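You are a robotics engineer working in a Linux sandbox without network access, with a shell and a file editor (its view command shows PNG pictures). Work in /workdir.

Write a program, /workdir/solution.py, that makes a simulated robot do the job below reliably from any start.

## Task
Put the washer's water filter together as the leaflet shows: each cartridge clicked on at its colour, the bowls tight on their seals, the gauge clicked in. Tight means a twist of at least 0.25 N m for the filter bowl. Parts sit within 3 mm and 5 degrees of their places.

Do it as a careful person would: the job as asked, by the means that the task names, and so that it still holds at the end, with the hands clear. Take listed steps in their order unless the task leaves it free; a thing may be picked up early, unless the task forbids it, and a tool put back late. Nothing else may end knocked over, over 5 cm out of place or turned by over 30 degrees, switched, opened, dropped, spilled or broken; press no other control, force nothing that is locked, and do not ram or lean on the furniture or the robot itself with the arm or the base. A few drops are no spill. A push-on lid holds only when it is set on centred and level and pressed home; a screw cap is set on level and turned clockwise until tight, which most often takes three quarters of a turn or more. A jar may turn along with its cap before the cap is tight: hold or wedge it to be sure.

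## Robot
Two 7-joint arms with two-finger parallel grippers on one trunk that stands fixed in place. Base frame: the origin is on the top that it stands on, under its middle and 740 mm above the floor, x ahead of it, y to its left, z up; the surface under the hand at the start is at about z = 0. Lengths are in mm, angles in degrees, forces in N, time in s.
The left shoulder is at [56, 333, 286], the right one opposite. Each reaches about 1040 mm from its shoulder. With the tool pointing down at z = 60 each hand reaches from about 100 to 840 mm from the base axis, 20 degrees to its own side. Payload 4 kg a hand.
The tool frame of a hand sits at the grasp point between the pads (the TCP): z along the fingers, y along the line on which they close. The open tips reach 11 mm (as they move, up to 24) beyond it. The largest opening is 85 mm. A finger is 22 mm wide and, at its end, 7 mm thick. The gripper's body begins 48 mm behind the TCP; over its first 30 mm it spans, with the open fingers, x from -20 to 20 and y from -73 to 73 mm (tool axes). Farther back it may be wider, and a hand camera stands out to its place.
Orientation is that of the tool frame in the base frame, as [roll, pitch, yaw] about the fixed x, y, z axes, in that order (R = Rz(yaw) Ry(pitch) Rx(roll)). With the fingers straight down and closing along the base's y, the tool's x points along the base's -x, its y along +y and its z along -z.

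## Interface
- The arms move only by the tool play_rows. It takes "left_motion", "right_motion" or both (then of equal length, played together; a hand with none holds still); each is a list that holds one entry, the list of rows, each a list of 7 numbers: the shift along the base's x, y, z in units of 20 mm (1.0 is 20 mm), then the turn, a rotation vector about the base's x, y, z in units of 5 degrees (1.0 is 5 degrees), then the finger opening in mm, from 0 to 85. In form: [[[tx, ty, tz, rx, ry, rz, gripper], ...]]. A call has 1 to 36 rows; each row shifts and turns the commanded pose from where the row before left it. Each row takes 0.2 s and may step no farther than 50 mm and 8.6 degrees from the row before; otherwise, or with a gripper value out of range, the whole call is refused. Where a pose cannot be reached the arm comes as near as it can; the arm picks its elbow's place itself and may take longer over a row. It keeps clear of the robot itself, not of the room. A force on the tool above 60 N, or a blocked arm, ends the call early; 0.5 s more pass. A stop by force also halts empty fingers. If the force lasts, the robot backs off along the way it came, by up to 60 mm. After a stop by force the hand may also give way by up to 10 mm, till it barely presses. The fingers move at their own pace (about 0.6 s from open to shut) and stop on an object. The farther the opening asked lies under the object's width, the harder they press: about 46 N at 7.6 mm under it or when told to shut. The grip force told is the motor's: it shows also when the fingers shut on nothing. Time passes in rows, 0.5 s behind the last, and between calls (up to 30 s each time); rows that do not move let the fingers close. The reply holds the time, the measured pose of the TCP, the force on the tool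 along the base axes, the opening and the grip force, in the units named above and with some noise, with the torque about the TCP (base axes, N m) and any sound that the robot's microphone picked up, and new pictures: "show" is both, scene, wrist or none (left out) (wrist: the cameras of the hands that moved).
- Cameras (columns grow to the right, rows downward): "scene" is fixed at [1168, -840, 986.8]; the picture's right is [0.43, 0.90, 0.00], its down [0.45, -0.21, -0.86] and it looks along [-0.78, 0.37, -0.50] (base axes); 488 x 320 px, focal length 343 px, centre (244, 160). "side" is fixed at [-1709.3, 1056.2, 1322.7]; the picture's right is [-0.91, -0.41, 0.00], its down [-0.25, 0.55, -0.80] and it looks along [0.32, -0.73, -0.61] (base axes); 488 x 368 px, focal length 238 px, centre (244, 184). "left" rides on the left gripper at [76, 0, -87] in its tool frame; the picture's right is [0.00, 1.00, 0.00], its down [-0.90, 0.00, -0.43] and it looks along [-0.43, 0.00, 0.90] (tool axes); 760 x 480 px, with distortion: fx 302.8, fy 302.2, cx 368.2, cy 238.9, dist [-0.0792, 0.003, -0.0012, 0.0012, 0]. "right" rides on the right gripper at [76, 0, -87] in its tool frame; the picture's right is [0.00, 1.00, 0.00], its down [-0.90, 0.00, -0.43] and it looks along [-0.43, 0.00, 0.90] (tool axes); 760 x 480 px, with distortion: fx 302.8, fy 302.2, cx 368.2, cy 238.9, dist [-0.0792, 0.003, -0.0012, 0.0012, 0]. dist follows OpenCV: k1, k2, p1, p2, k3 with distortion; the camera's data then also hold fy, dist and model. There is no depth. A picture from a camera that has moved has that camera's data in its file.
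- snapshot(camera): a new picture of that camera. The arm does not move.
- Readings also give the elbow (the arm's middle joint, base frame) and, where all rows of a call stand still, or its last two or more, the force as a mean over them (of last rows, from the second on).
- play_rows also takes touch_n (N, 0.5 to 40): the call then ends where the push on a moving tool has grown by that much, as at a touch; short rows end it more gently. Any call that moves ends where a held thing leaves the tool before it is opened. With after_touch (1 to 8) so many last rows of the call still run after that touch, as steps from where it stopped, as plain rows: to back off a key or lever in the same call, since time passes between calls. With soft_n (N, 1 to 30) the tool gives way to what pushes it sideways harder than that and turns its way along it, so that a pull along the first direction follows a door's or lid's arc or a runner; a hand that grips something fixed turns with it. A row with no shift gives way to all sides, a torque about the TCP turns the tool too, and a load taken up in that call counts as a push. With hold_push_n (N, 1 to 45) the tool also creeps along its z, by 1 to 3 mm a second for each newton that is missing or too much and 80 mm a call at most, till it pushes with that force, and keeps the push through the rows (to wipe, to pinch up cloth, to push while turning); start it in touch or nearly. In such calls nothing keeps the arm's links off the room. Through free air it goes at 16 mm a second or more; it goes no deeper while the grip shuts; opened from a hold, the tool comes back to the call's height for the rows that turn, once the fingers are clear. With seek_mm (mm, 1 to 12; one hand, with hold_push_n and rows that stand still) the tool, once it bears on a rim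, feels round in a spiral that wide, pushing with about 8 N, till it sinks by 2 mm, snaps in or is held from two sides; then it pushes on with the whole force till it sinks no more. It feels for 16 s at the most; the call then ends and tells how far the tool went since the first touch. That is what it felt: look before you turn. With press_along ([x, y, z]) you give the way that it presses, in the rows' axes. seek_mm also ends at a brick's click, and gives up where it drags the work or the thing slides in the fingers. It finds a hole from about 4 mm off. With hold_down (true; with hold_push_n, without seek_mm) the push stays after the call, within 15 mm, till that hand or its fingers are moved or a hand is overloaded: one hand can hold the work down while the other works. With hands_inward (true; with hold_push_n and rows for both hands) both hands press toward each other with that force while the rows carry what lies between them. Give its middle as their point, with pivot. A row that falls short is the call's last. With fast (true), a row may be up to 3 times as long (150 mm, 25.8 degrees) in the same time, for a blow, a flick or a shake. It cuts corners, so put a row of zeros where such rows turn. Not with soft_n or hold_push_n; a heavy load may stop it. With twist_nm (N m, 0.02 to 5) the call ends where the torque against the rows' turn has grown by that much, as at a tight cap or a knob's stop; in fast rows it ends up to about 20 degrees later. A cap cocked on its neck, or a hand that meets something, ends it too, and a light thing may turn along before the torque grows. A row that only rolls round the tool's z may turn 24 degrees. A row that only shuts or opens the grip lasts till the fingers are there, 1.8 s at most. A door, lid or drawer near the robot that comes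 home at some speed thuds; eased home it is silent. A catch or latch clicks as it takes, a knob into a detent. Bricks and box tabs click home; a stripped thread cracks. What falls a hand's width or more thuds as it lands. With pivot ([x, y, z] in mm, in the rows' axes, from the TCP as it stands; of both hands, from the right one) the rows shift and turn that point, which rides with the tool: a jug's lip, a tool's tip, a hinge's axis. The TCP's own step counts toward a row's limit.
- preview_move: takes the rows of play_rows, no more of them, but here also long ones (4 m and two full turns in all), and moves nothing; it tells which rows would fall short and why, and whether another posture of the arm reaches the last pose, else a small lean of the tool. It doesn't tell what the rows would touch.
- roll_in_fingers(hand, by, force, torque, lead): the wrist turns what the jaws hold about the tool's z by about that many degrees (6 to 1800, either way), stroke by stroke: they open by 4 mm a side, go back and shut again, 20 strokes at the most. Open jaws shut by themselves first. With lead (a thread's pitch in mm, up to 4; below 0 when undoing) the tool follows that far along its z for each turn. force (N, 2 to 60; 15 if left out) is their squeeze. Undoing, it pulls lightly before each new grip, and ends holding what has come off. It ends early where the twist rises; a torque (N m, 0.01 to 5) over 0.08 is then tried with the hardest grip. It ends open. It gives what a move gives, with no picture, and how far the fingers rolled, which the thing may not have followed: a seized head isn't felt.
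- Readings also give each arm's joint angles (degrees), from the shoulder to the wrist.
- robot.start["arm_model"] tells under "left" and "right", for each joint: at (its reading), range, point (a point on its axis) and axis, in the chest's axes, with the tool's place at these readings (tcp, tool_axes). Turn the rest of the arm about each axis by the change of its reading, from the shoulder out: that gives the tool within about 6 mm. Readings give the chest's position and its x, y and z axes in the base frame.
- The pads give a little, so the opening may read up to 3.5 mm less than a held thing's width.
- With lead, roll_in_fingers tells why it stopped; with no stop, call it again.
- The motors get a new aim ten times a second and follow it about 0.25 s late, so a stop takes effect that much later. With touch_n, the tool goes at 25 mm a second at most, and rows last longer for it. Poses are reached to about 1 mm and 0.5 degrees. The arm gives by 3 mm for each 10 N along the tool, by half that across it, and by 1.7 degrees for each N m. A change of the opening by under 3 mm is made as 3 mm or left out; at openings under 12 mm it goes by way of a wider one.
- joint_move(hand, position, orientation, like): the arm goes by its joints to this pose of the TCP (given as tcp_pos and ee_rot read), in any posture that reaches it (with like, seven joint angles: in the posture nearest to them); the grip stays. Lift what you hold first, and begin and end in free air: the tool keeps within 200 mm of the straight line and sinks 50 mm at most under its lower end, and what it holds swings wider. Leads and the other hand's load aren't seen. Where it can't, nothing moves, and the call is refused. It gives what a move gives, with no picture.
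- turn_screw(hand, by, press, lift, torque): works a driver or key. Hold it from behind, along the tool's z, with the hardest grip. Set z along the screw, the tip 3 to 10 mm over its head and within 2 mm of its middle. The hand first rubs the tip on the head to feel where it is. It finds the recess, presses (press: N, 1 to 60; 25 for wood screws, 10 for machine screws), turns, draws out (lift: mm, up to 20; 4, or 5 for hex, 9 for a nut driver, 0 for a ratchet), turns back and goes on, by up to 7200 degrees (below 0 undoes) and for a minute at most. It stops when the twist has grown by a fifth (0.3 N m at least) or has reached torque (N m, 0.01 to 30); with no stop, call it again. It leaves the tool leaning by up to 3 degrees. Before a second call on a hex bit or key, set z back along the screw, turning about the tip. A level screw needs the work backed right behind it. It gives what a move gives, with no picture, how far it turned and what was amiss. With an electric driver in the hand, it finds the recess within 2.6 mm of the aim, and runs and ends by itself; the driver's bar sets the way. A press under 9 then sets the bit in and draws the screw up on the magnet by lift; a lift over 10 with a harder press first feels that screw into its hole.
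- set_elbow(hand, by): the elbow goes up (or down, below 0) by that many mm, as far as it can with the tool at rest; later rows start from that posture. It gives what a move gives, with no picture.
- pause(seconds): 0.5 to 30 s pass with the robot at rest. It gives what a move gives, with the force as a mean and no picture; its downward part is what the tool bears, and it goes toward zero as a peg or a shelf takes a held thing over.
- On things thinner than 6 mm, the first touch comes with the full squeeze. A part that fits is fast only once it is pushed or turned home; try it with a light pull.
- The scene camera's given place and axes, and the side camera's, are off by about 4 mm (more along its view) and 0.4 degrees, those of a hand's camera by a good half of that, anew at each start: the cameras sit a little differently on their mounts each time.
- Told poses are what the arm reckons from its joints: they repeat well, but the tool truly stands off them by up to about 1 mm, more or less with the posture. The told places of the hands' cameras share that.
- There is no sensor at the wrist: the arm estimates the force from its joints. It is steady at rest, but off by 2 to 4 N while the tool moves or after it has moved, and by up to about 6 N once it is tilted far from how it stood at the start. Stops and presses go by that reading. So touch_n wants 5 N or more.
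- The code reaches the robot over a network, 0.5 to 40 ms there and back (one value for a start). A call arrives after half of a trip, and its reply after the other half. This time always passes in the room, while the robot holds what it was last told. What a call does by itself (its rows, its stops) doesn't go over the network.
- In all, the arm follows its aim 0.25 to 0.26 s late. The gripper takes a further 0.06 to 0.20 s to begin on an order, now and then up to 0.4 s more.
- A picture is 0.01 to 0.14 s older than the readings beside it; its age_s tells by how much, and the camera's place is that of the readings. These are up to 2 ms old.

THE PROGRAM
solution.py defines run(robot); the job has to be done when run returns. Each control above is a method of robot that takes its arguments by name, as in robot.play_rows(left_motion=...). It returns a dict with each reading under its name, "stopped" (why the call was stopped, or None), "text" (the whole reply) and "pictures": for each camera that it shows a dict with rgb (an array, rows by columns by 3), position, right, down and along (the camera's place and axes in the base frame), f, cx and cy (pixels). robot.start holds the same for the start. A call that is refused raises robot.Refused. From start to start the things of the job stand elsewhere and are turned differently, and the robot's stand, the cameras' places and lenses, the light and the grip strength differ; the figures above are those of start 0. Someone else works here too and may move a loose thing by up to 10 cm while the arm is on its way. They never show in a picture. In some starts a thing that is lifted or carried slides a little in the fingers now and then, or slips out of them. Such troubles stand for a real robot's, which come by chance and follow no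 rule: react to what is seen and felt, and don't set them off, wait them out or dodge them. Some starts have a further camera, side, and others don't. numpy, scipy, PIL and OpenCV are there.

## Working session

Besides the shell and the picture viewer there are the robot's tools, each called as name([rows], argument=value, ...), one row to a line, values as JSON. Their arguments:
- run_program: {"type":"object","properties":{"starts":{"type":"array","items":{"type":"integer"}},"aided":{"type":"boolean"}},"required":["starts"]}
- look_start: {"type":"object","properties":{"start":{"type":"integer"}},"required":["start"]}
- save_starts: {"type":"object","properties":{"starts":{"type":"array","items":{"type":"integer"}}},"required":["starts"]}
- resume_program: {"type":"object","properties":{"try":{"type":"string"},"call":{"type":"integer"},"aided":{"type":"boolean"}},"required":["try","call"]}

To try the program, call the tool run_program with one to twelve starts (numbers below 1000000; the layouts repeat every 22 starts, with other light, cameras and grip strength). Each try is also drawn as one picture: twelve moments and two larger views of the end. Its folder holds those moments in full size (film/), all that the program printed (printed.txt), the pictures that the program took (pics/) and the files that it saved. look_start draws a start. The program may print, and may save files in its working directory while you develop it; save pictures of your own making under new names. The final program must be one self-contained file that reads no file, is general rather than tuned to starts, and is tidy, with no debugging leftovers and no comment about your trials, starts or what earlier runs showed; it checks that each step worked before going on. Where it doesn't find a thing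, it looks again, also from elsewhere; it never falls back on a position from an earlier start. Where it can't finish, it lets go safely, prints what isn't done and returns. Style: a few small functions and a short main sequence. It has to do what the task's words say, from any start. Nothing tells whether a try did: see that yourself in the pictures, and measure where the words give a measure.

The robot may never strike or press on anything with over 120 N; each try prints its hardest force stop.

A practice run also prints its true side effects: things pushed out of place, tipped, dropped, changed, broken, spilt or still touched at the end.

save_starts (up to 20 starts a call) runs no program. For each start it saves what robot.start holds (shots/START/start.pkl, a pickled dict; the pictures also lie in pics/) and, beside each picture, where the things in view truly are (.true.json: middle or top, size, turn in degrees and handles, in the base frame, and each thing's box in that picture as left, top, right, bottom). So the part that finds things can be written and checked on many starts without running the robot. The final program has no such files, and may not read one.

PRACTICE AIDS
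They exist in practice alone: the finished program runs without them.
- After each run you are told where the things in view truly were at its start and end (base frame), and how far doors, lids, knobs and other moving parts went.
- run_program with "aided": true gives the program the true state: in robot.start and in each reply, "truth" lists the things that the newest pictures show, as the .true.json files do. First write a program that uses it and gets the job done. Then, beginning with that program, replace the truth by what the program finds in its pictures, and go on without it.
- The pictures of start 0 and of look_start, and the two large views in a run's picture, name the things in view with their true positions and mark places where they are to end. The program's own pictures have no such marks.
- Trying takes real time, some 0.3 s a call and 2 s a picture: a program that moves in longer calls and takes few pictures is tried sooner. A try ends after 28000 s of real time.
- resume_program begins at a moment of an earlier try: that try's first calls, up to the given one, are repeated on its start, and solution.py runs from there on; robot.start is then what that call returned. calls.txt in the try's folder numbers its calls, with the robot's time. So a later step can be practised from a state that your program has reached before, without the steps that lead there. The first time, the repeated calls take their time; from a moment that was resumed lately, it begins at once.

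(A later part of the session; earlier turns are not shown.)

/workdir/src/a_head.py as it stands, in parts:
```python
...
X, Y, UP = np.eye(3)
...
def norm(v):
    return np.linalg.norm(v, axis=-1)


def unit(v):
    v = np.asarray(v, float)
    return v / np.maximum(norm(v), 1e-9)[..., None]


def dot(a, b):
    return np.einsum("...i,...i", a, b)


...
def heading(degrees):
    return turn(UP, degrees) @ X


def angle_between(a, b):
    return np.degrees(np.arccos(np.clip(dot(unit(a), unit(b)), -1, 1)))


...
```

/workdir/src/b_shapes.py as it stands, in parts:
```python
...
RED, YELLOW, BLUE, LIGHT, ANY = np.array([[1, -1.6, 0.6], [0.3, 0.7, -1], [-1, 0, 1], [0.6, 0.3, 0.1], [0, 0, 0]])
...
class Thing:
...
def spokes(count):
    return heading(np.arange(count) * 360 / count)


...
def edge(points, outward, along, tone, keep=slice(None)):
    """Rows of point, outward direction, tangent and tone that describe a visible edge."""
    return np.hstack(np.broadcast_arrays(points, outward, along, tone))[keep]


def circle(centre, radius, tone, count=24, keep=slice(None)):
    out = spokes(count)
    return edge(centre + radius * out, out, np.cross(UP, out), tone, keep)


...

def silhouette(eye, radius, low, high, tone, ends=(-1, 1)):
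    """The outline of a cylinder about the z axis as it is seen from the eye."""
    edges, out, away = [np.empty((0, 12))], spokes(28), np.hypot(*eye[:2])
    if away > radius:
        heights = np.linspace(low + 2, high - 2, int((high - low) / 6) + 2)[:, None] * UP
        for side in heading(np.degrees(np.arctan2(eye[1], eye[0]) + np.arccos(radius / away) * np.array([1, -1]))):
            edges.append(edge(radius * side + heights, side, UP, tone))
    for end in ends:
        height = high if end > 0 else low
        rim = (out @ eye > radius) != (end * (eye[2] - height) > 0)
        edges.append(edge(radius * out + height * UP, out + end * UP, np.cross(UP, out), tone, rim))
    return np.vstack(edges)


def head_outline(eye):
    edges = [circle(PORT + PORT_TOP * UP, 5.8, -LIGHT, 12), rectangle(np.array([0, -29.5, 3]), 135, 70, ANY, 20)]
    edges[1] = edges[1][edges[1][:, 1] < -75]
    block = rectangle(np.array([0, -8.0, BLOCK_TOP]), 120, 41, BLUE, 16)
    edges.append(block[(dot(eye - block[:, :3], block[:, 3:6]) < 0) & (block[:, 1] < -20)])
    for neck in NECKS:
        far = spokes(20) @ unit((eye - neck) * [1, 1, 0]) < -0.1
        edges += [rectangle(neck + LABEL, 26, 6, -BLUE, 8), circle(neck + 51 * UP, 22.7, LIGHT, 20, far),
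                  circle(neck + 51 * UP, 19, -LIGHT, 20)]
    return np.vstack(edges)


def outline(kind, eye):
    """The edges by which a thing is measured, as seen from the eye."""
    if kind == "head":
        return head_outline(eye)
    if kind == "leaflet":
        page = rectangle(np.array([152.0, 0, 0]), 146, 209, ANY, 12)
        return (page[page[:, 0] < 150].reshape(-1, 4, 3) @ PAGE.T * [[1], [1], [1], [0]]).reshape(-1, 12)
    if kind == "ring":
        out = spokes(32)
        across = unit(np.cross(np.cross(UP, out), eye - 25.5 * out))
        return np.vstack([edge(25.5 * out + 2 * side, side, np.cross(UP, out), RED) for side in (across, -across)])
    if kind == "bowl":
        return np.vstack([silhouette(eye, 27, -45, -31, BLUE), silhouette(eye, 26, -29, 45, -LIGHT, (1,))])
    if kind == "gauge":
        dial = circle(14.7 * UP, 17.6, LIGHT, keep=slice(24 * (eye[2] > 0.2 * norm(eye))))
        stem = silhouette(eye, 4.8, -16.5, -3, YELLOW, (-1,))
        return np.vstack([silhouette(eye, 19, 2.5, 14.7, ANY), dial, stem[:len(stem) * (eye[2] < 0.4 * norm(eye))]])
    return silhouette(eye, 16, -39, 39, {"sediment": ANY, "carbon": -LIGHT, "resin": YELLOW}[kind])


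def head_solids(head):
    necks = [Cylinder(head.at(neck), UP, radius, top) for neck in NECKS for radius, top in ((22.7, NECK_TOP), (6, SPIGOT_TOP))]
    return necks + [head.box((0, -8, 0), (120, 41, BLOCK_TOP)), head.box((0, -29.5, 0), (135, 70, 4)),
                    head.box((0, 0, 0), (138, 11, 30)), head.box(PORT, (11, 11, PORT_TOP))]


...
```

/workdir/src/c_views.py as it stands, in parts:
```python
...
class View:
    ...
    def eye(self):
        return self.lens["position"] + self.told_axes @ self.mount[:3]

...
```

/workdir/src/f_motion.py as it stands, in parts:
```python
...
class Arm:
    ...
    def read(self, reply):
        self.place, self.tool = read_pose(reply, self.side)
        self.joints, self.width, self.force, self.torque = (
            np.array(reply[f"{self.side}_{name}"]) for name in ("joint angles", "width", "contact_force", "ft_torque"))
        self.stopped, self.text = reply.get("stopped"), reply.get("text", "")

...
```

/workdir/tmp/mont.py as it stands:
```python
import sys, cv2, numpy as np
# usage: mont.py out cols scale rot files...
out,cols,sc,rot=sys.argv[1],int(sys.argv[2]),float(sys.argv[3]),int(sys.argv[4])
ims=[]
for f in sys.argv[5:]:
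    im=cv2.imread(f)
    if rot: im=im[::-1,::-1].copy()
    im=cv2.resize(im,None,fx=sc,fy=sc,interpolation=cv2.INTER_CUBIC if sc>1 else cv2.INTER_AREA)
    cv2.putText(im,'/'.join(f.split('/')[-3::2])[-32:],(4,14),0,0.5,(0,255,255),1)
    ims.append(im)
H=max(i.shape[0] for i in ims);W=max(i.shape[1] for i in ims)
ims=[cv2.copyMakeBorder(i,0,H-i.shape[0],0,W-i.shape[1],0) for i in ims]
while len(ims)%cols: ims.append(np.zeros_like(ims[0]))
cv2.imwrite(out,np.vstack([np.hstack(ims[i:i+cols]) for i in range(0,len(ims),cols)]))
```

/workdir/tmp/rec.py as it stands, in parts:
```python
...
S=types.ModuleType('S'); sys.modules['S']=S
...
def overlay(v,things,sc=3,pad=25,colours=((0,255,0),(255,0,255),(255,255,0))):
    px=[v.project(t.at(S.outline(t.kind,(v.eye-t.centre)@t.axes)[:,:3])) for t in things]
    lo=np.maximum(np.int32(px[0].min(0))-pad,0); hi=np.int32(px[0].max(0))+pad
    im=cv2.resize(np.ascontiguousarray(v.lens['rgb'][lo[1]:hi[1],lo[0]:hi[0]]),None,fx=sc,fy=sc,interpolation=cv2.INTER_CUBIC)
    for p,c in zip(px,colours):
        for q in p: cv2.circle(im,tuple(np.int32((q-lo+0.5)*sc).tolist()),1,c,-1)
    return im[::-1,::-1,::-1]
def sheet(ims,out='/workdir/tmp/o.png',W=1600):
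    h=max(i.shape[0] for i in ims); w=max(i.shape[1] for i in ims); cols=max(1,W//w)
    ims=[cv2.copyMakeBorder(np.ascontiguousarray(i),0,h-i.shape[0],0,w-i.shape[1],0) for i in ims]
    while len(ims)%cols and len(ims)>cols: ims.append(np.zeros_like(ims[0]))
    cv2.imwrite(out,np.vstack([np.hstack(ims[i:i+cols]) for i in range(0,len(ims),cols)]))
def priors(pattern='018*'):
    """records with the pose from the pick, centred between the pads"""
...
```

View /workdir/tmp/o.png

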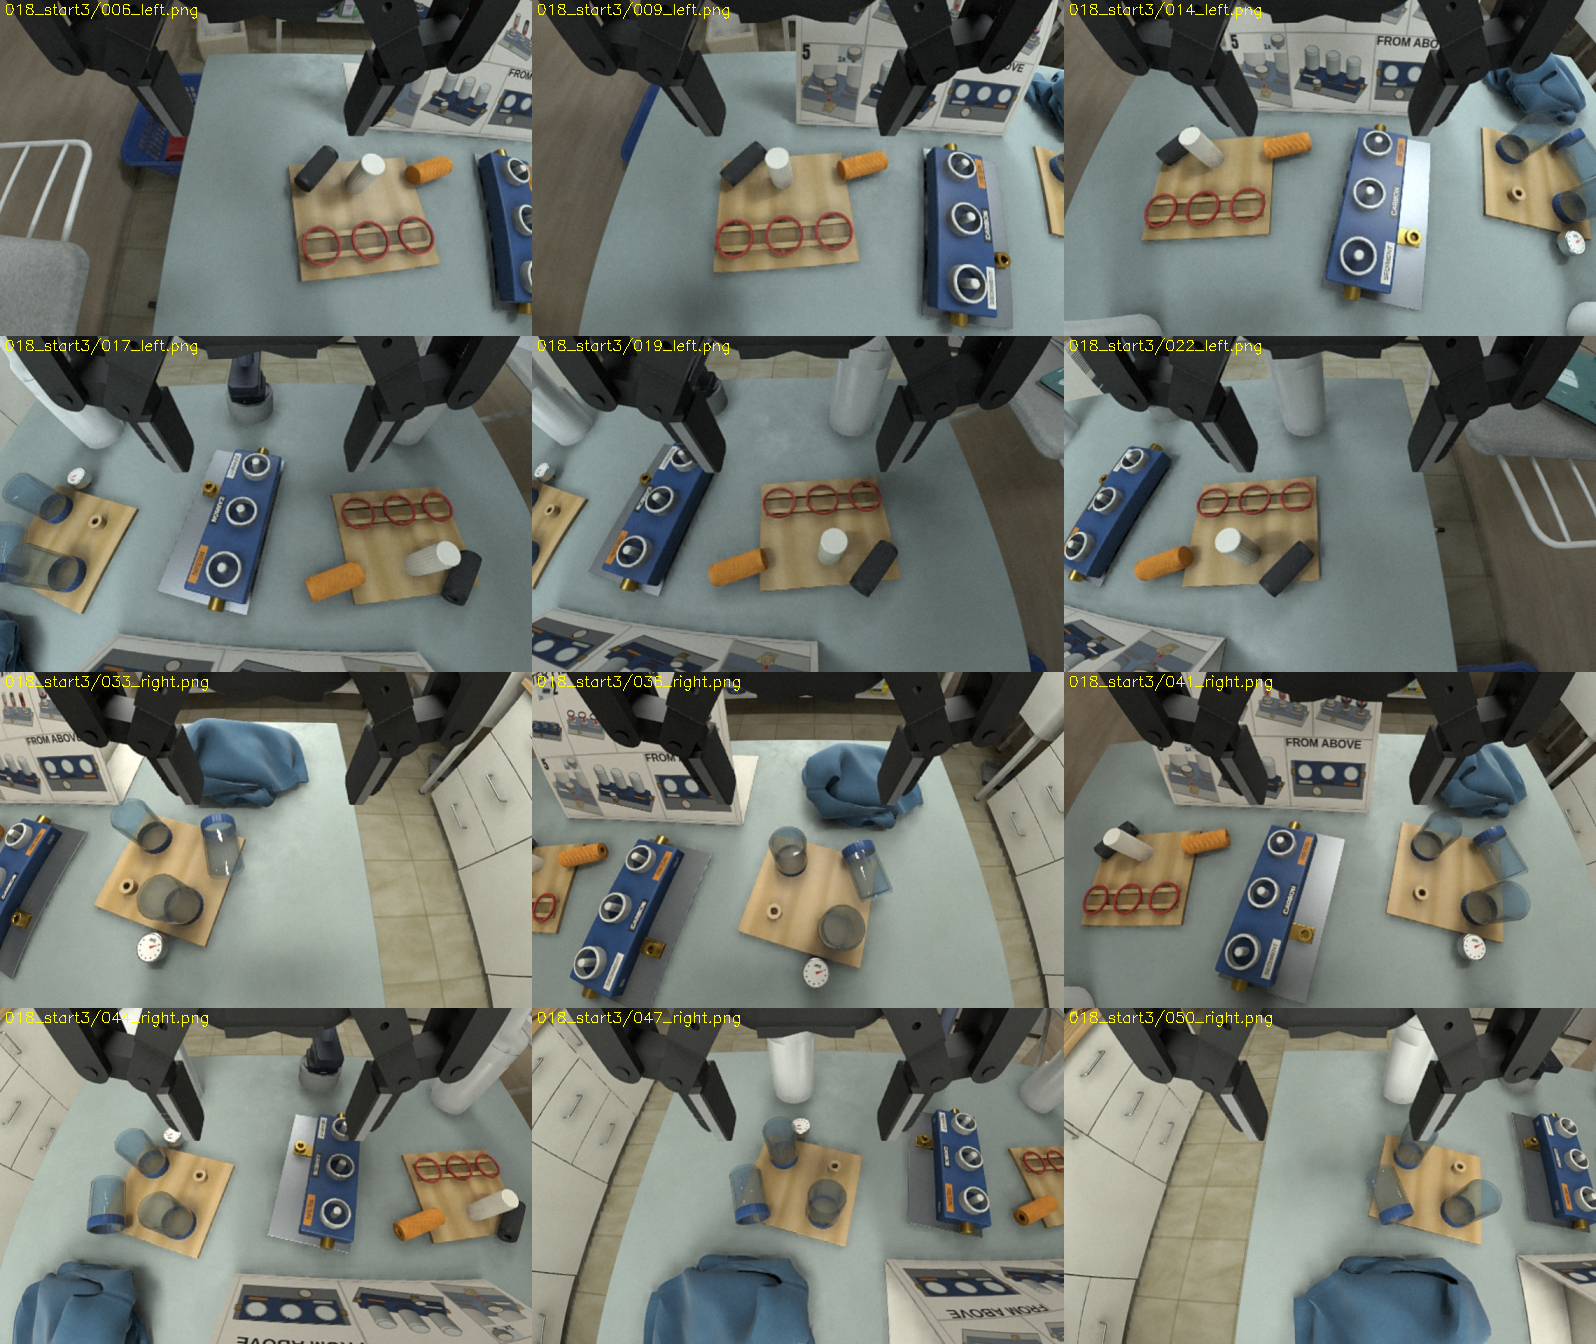

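```bash
cd /workdir && ls runs; for r in runs/001* runs/002*; do echo $r; ls $r/pics/*.png | tr '\n' ' '; done; python3 tmp/mont.py tmp/o.png 4 0.5 1 $(ls runs/001*/pics/*_left.png runs/001*/pics/*_right.png | head -16)
```

```text
002_start0
003_start3
004_start3
005_start3
006_start3
007_start25
008_start25
009_start25
010_start25
011_start3
012_start0
012_start1
012_start10
012_start2
012_start4
012_start5
012_start6
012_start7
012_start8
012_start9
013_start10
013_start22
013_start26
013_start29
013_start30
013_start6
014_start29
015_start29
016_start0
017_start0
018_start25
018_start3
018_start9
runs/001*
runs/002_start0
runs/002_start0/pics/000_left.png runs/002_start0/pics/000_right.png runs/002_start0/pics/000_scene.png runs/002_start0/pics/000_side.png runs/002_start0/pics/003_right.png runs/002_start0/pics/006_right.png runs/002_start0/pics/008_right.png runs/002_start0/pics/010_right.png runs/002_start0/pics/012_right.png runs/002_start0/pics/014_right.png runs/002_start0/pics/017_right.png runs/002_start0/pics/019_right.png runs/002_start0/pics/021_right.png runs/002_start0/pics/024_right.png runs/002_start0/pics/026_right.png runs/002_start0/pics/028_right.png runs/002_start0/pics/032_left.png runs/002_start0/pics/034_left.png runs/002_start0/pics/036_left.png ls: cannot access 'runs/001*/pics/*.png': No such file or directory
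ls: cannot access 'runs/001*/pics/*_left.png': No such file or directory
ls: cannot access 'runs/001*/pics/*_right.png': No such file or directory
Traceback (most recent call last):
  File "/workdir/tmp/mont.py", line 11, in <module>
    H=max(i.shape[0] for i in ims);W=max(i.shape[1] for i in ims)
ValueError: max() iterable argument is empty
```

View /workdir/tmp/o.png

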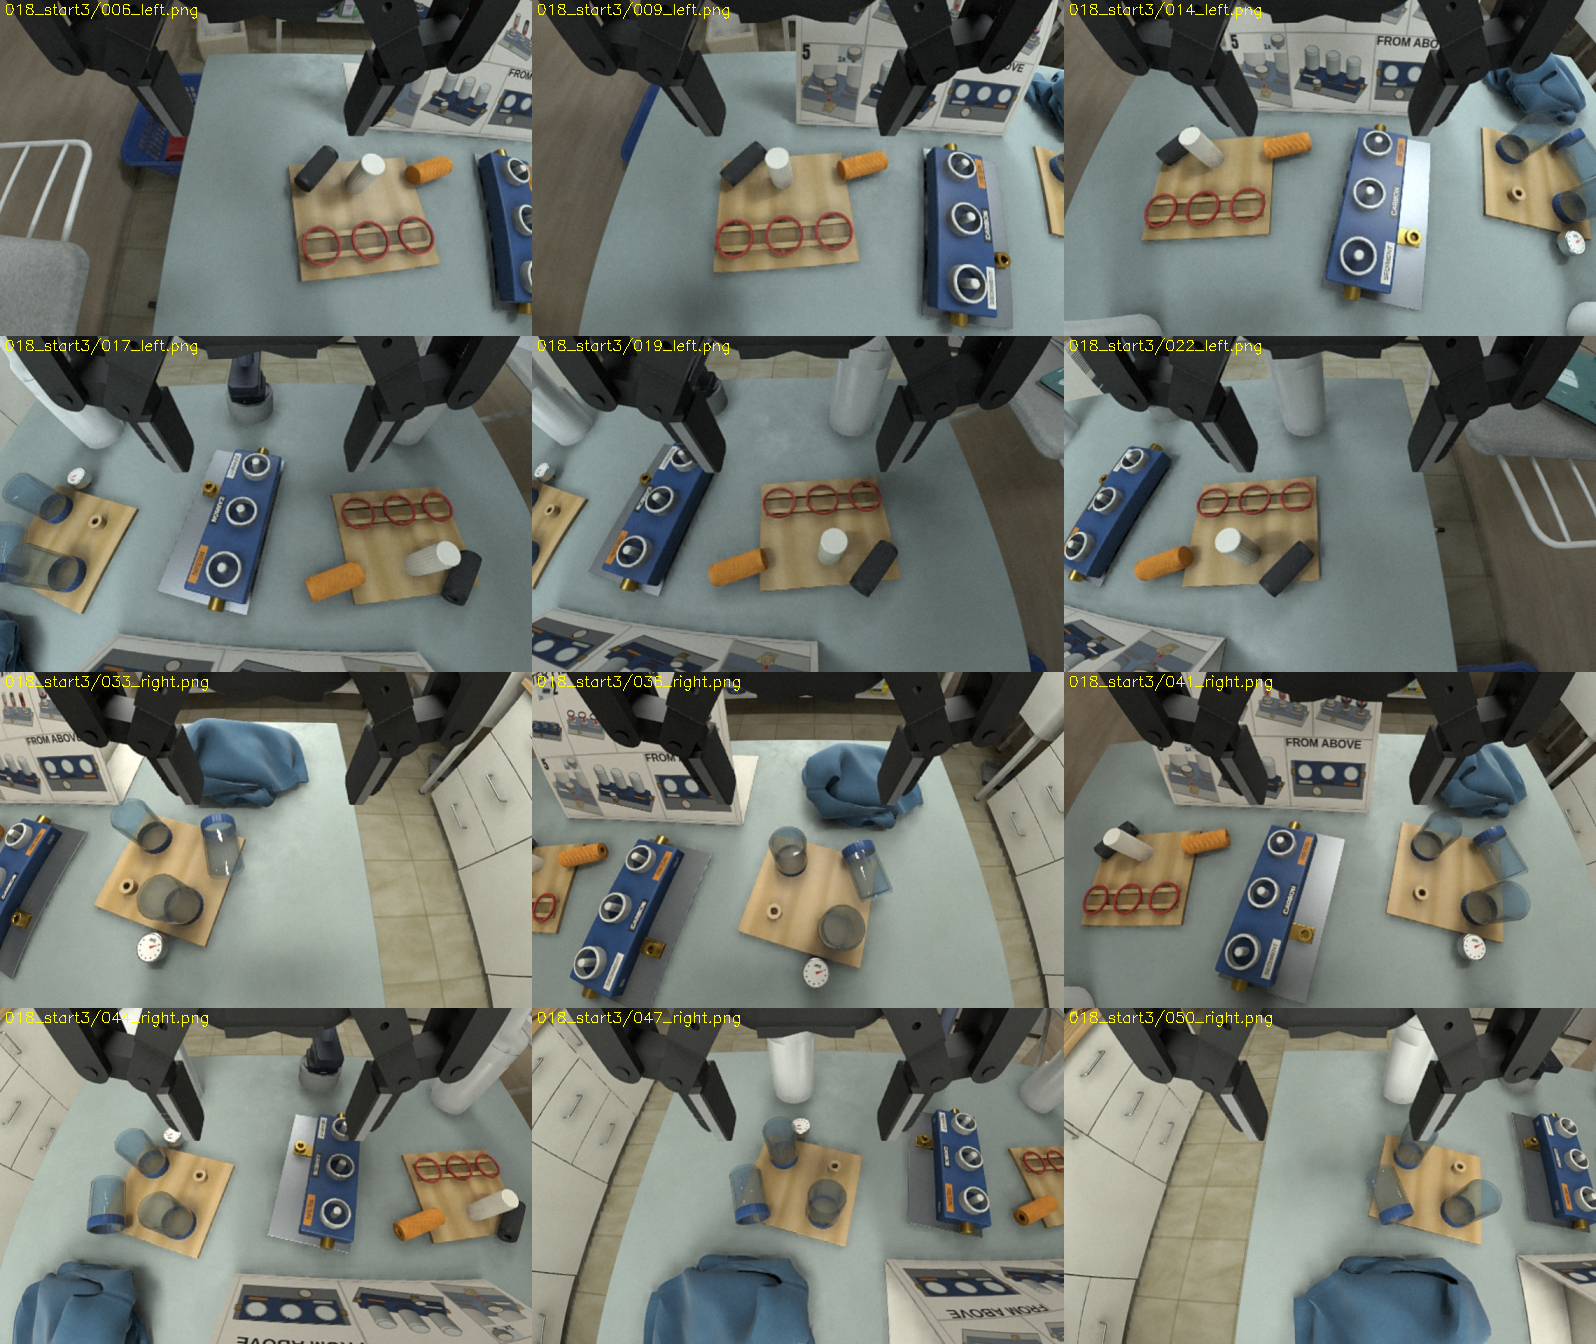

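```bash
cd /workdir && python3 tmp/mont.py tmp/a.png 5 0.36 1 $(ls runs/002*/pics/0[0-9][0-9]_{left,right}.png | grep -v 000_)
```

```text
(no output)
```

View /workdir/tmp/a.png

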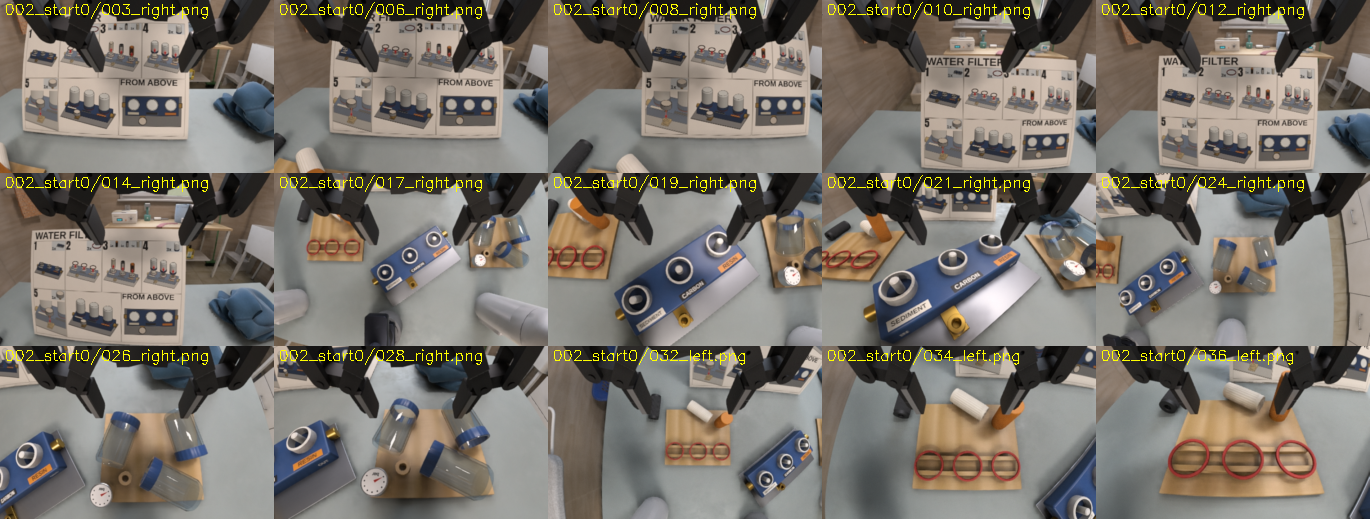

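```bash
cd /workdir && python3 -c "
import cv2,numpy as np
a=cv2.imread('runs/002_start0/pics/014_right.png')[::-1,::-1][140:470,70:530]
b=cv2.imread('runs/002_start0/pics/008_right.png')[::-1,::-1][30:390,240:700]
cv2.imwrite('tmp/a.png',cv2.resize(a,None,fx=3,fy=3,interpolation=cv2.INTER_CUBIC))"
```

```text
(no output)
```

View /workdir/tmp/a.png

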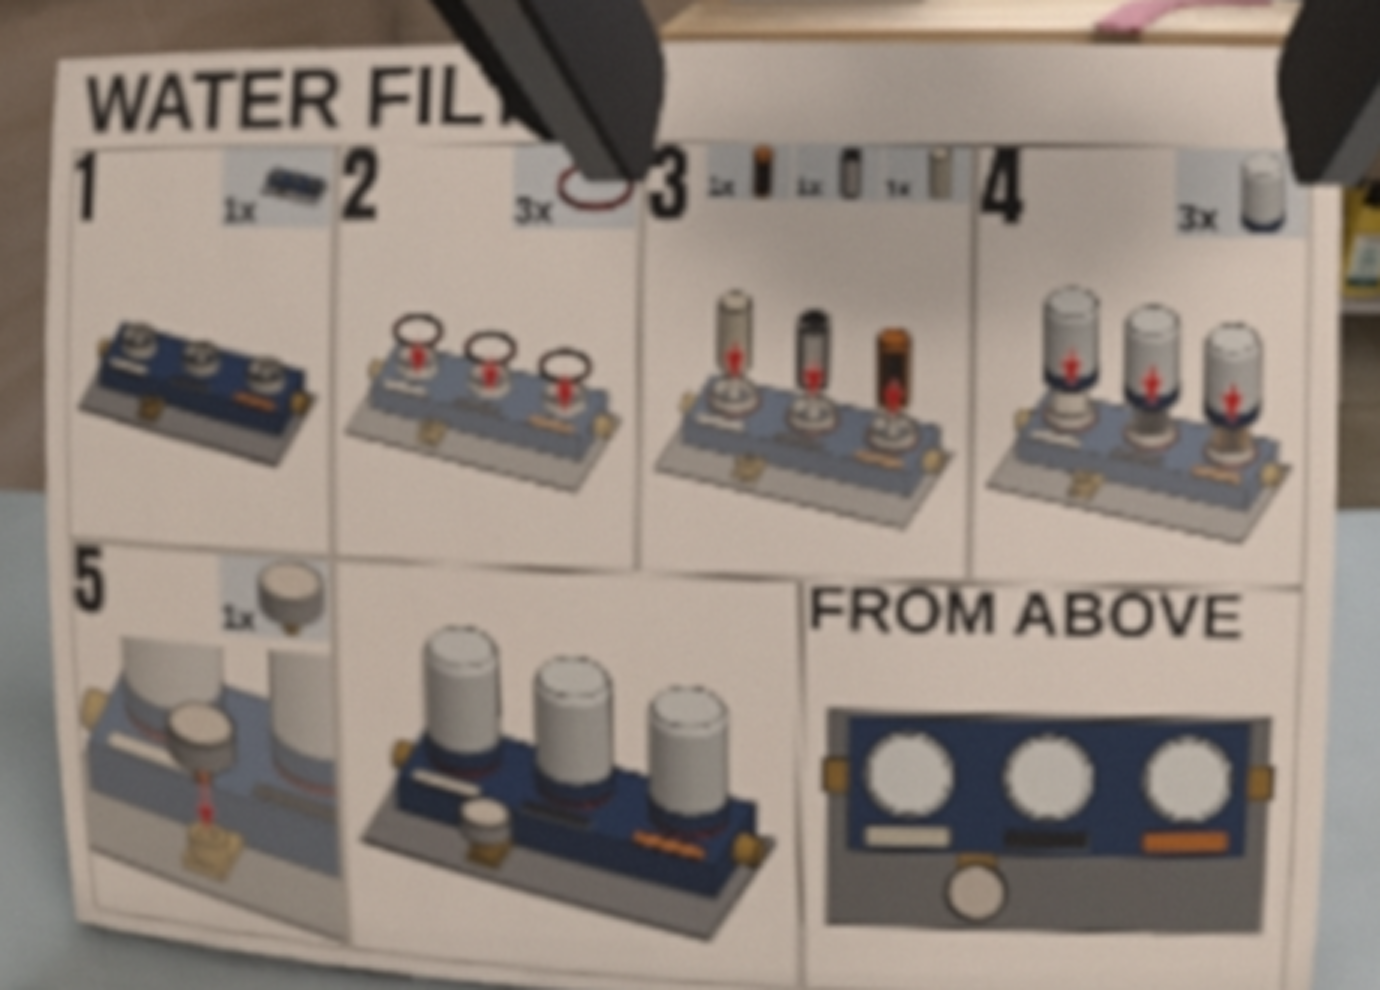

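```bash
cd /workdir
cat > tmp/g1.py <<'E'
import sys; sys.path.insert(0,'tmp')
from rec import *
R=priors()
for r in R:
    if r['held'].kind in ('gauge','bowl'):
        p=r['prior']; ts=[t for t in r['truth'] if p.kind in t['name']]; t=min(ts,key=lambda t:S.norm(p.centre-t['centre']))
        print(r['file'][14:-9],p.kind,p.centre-r['true'],'tilt %.1f'%S.angle_between(p.axis,S.UP),r['ttilt'],'lean %.0f'%S.angle_between(r['tool'][:,2],-p.axis), t.get('yaw'), t.get('size'))
print(t)
E
timeout 200 python3 tmp/g1.py
```

```text
018_start25/rec_0236 bowl [-1.4  0.4 -1.8] tilt 2.2 0 lean 15 -105.0 [54.0, 54.0, 90.0]
018_start25/rec_0239 bowl [-1.6 -0.8 -1.6] tilt 0.1 2 lean 15 -108.0 [54.0, 54.0, 90.0]
018_start25/rec_0244 bowl [-1.4  0.1 -1.3] tilt 0.2 2 lean 15 -107.0 [54.0, 54.0, 90.0]
018_start25/rec_0320 bowl [ 0.6  0.2 -0.9] tilt 1.6 0 lean 15 -105.0 [54.0, 54.0, 90.0]
018_start25/rec_0324 bowl [ 0.4  0.2 -1.5] tilt 0.2 1 lean 15 177.0 [54.0, 54.0, 90.0]
018_start25/rec_0329 bowl [ 0.3  0.2 -1.2] tilt 0.3 1 lean 15 177.0 [54.0, 54.0, 90.0]
018_start25/rec_0445 bowl [-3.2 -0.2 -0.7] tilt 90.6 90 lean 80 108.0 [54.0, 54.0, 90.0]
018_start25/rec_0449 bowl [-0.9  1.3  4.4] tilt 3.9 5 lean 80 32.0 [54.0, 54.0, 90.0]
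018_start25/rec_0454 bowl [-0.4  1.6  4.4] tilt 4.0 5 lean 80 32.0 [54.0, 54.0, 90.0]
018_start25/rec_0556 gauge [ 1.6  0.8 -0.6] tilt 0.3 0 lean 15 78.0 [38.0, 38.0, 33.0]
018_start25/rec_0561 gauge [ 0.4 -0.8 -0.6] tilt 4.2 4 lean 15 -74.0 [38.0, 38.0, 33.0]
018_start25/rec_0565 gauge [-0.1 -0.2 -0.8] tilt 4.7 5 lean 15 -74.0 [38.0, 38.0, 33.0]
018_start25/rec_0639 gauge [ 2.6  9.5 -2. ] tilt 0.7 67 lean 15 -42.0 [38.0, 38.0, 33.0]
018_start25/rec_0642 gauge [ 0.6 11.   3.9] tilt 10.5 97 lean 15 7.0 [38.0, 38.0, 33.0]
018_start3/rec_0245 bowl [1.  0.  0.2] tilt 2.3 0 lean 15 -105.0 [54.0, 54.0, 90.0]
018_start3/rec_0248 bowl [1.6 0.2 1.1] tilt 4.1 6 lean 15 -107.0 [54.0, 54.0, 90.0]
018_start3/rec_0253 bowl [1.7 0.1 0.3] tilt 4.2 6 lean 15 -108.0 [54.0, 54.0, 90.0]
018_start3/rec_0345 bowl [ 0.4  1.6 -0.3] tilt 2.0 1 lean 16 -105.0 [54.0, 54.0, 90.0]
018_start3/rec_0347 bowl [ 1.2 -0.9  0.1] tilt 0.3 3 lean 16 147.0 [54.0, 54.0, 90.0]
018_start3/rec_0352 bowl [ 1.2 -0.6 -0.3] tilt 0.8 3 lean 16 147.0 [54.0, 54.0, 90.0]
018_start3/rec_0448 bowl [-3.8 -0.7  0.6] tilt 91.9 90 lean 80 -77.0 [54.0, 54.0, 90.0]
018_start3/rec_0454 bowl [-0.1  0.2  3.8] tilt 3.6 5 lean 80 36.0 [54.0, 54.0, 90.0]
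018_start3/rec_0458 bowl [-0.   0.5  4.1] tilt 3.6 5 lean 80 36.0 [54.0, 54.0, 90.0]
018_start3/rec_0550 gauge [-0.4 -0.8  0.1] tilt 0.2 0 lean 15 78.0 [38.0, 38.0, 33.0]
018_start3/rec_0553 gauge [-0.1  1.2 -0.3] tilt 0.0 0 lean 15 -73.0 [38.0, 38.0, 33.0]
018_start3/rec_0558 gauge [-0.3  1.   0.8] tilt 0.5 0 lean 15 -73.0 [38.0, 38.0, 33.0]
018_start3/rec_0637 gauge [ 2.3  9.2 -3.1] tilt 0.9 67 lean 15 -41.0 [38.0, 38.0, 33.0]
018_start3/rec_0639 gauge [ 2.6  8.8 -2. ] tilt 0.5 67 lean 15 -41.0 [38.0, 38.0, 33.0]
018_start9/rec_0246 bowl [ 2.6  2.1 -0.3] tilt 80.0 83 lean 45 142.0 [54.0, 54.0, 90.0]
018_start9/rec_0250 bowl [-0.7 -0.1  3. ] tilt 0.3 3 lean 45 -10.0 [54.0, 54.0, 90.0]
018_start9/rec_0255 bowl [-1.  -0.4  3.4] tilt 2.5 5 lean 45 -10.0 [54.0, 54.0, 90.0]
018_start9/rec_0347 bowl [ 0.4 -0.6  1.1] tilt 89.8 89 lean 45 32.0 [54.0, 54.0, 90.0]
018_start9/rec_0350 bowl [0.6 0.6 0. ] tilt 0.2 0 lean 45 31.0 [54.0, 54.0, 90.0]
018_start9/rec_0353 bowl [ 0.7  0.7 -0.3] tilt 0.2 0 lean 45 31.0 [54.0, 54.0, 90.0]
018_start9/rec_0472 bowl [ 0.6 -1.2 -1.9] tilt 93.8 90 lean 55 -146.0 [54.0, 54.0, 90.0]
018_start9/rec_0474 bowl [-0.6  2.   1.1] tilt 0.1 4 lean 55 -38.0 [54.0, 54.0, 90.0]
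018_start9/rec_0477 bowl [-0.4  2.3  0.7] tilt 0.1 4 lean 55 -38.0 [54.0, 54.0, 90.0]
018_start9/rec_0583 gauge [-0.1 -0.  -0.7] tilt 0.1 0 lean 15 80.0 [38.0, 38.0, 33.0]
018_start9/rec_0588 gauge [ 0.1 -0.9 -1.7] tilt 3.5 4 lean 15 -70.0 [38.0, 38.0, 33.0]
018_start9/rec_0593 gauge [-0.2 -0.8 -1.1] tilt 3.5 4 lean 15 -70.0 [38.0, 38.0, 33.0]
018_start9/rec_0680 gauge [ 2.3  9.4 -3.4] tilt 0.3 81 lean 0 -24.0 [38.0, 38.0, 33.0]
{'name': 'pressure gauge', 'centre': [151.0, -169.0, 145.0], 'size': [38.0, 38.0, 33.0], 'yaw': -24.0, 'tilt': 81, 'foot_top_z': [116.0, 174.0]}
```

```bash
cd /workdir && python3 - <<'E'
import re
p='src/b_shapes.py'; s=open(p).read()
a=s.index('def silhouette'); b=s.index('def head_outline')
s=s[:a]+'''def silhouette(eye, radius, low, high, tone, ends):
    """The outline of a cylinder about the z axis as seen from the eye; ends tells how far each rim is rounded."""
    edges, out, away = [np.empty((0, 12))], spokes(28), np.hypot(*eye[:2])
    if away > radius:
        heights = np.linspace(low + 2 + ends.get(-1, 0), high - 2 - ends.get(1, 0), int((high - low) / 6) + 2)[:, None] * UP
        for side in heading(np.degrees(np.arctan2(eye[1], eye[0]) + np.arccos(radius / away) * np.array([1, -1]))):
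            edges.append(edge(radius * side + heights, side, UP, tone))
    for end, fillet in ends.items():
        core = (radius - fillet) * out + ((high if end > 0 else low) - end * fillet) * UP
        side = unit(np.cross(np.cross(UP, out), eye - core))
        side *= np.sign(dot(side, out))[:, None]
        edges.append(edge(core + fillet * side, side, np.cross(UP, out), tone, end * side[:, 2] > 0))
    return np.vstack(edges)


'''+s[b:]
a=s.index('    if kind == "bowl":\n        return np.vstack([silh'); b=s.index('def head_solids')
s=s[:a]+'''    if kind == "bowl":
        return np.vstack([silhouette(eye, 27, -45, -30, BLUE, {-1: 0, 1: 0}), silhouette(eye, 26.5, -29, 45, -LIGHT, {1: 6})])
    if kind == "gauge":
        dial = circle(16.5 * UP, 17.3, LIGHT, keep=slice(24 * (eye[2] > 0.2 * norm(eye))))
        stem = silhouette(eye, 4.8, -16.5, -3, YELLOW, {-1: 0})
        return np.vstack([silhouette(eye, 19, 2, 16.5, ANY, {-1: 0, 1: 1}), dial, stem[:len(stem) * (eye[2] < 0.4 * norm(eye))]])
    return silhouette(eye, 16, -39, 39, {"sediment": ANY, "carbon": -LIGHT, "resin": YELLOW}[kind], {-1: 1.5, 1: 1.5})


'''+s[b:]
open(p,'w').write(s)
E
cat > tmp/g2.py <<'E'
import sys; sys.path.insert(0,'tmp')
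from rec import *
R=priors(); ims=[]
for r in R:
    if r['held'].kind==sys.argv[1] and r['ttilt']==0:
        p=r['prior']; t=S.Thing(p.kind,r['true'],np.eye(3)); ims.append(overlay(r['v'],[t],sc=int(sys.argv[2]),pad=14))
sheet(ims[:6])
E
timeout 200 python3 tmp/g2.py gauge 4
```

```text
(no output)
```

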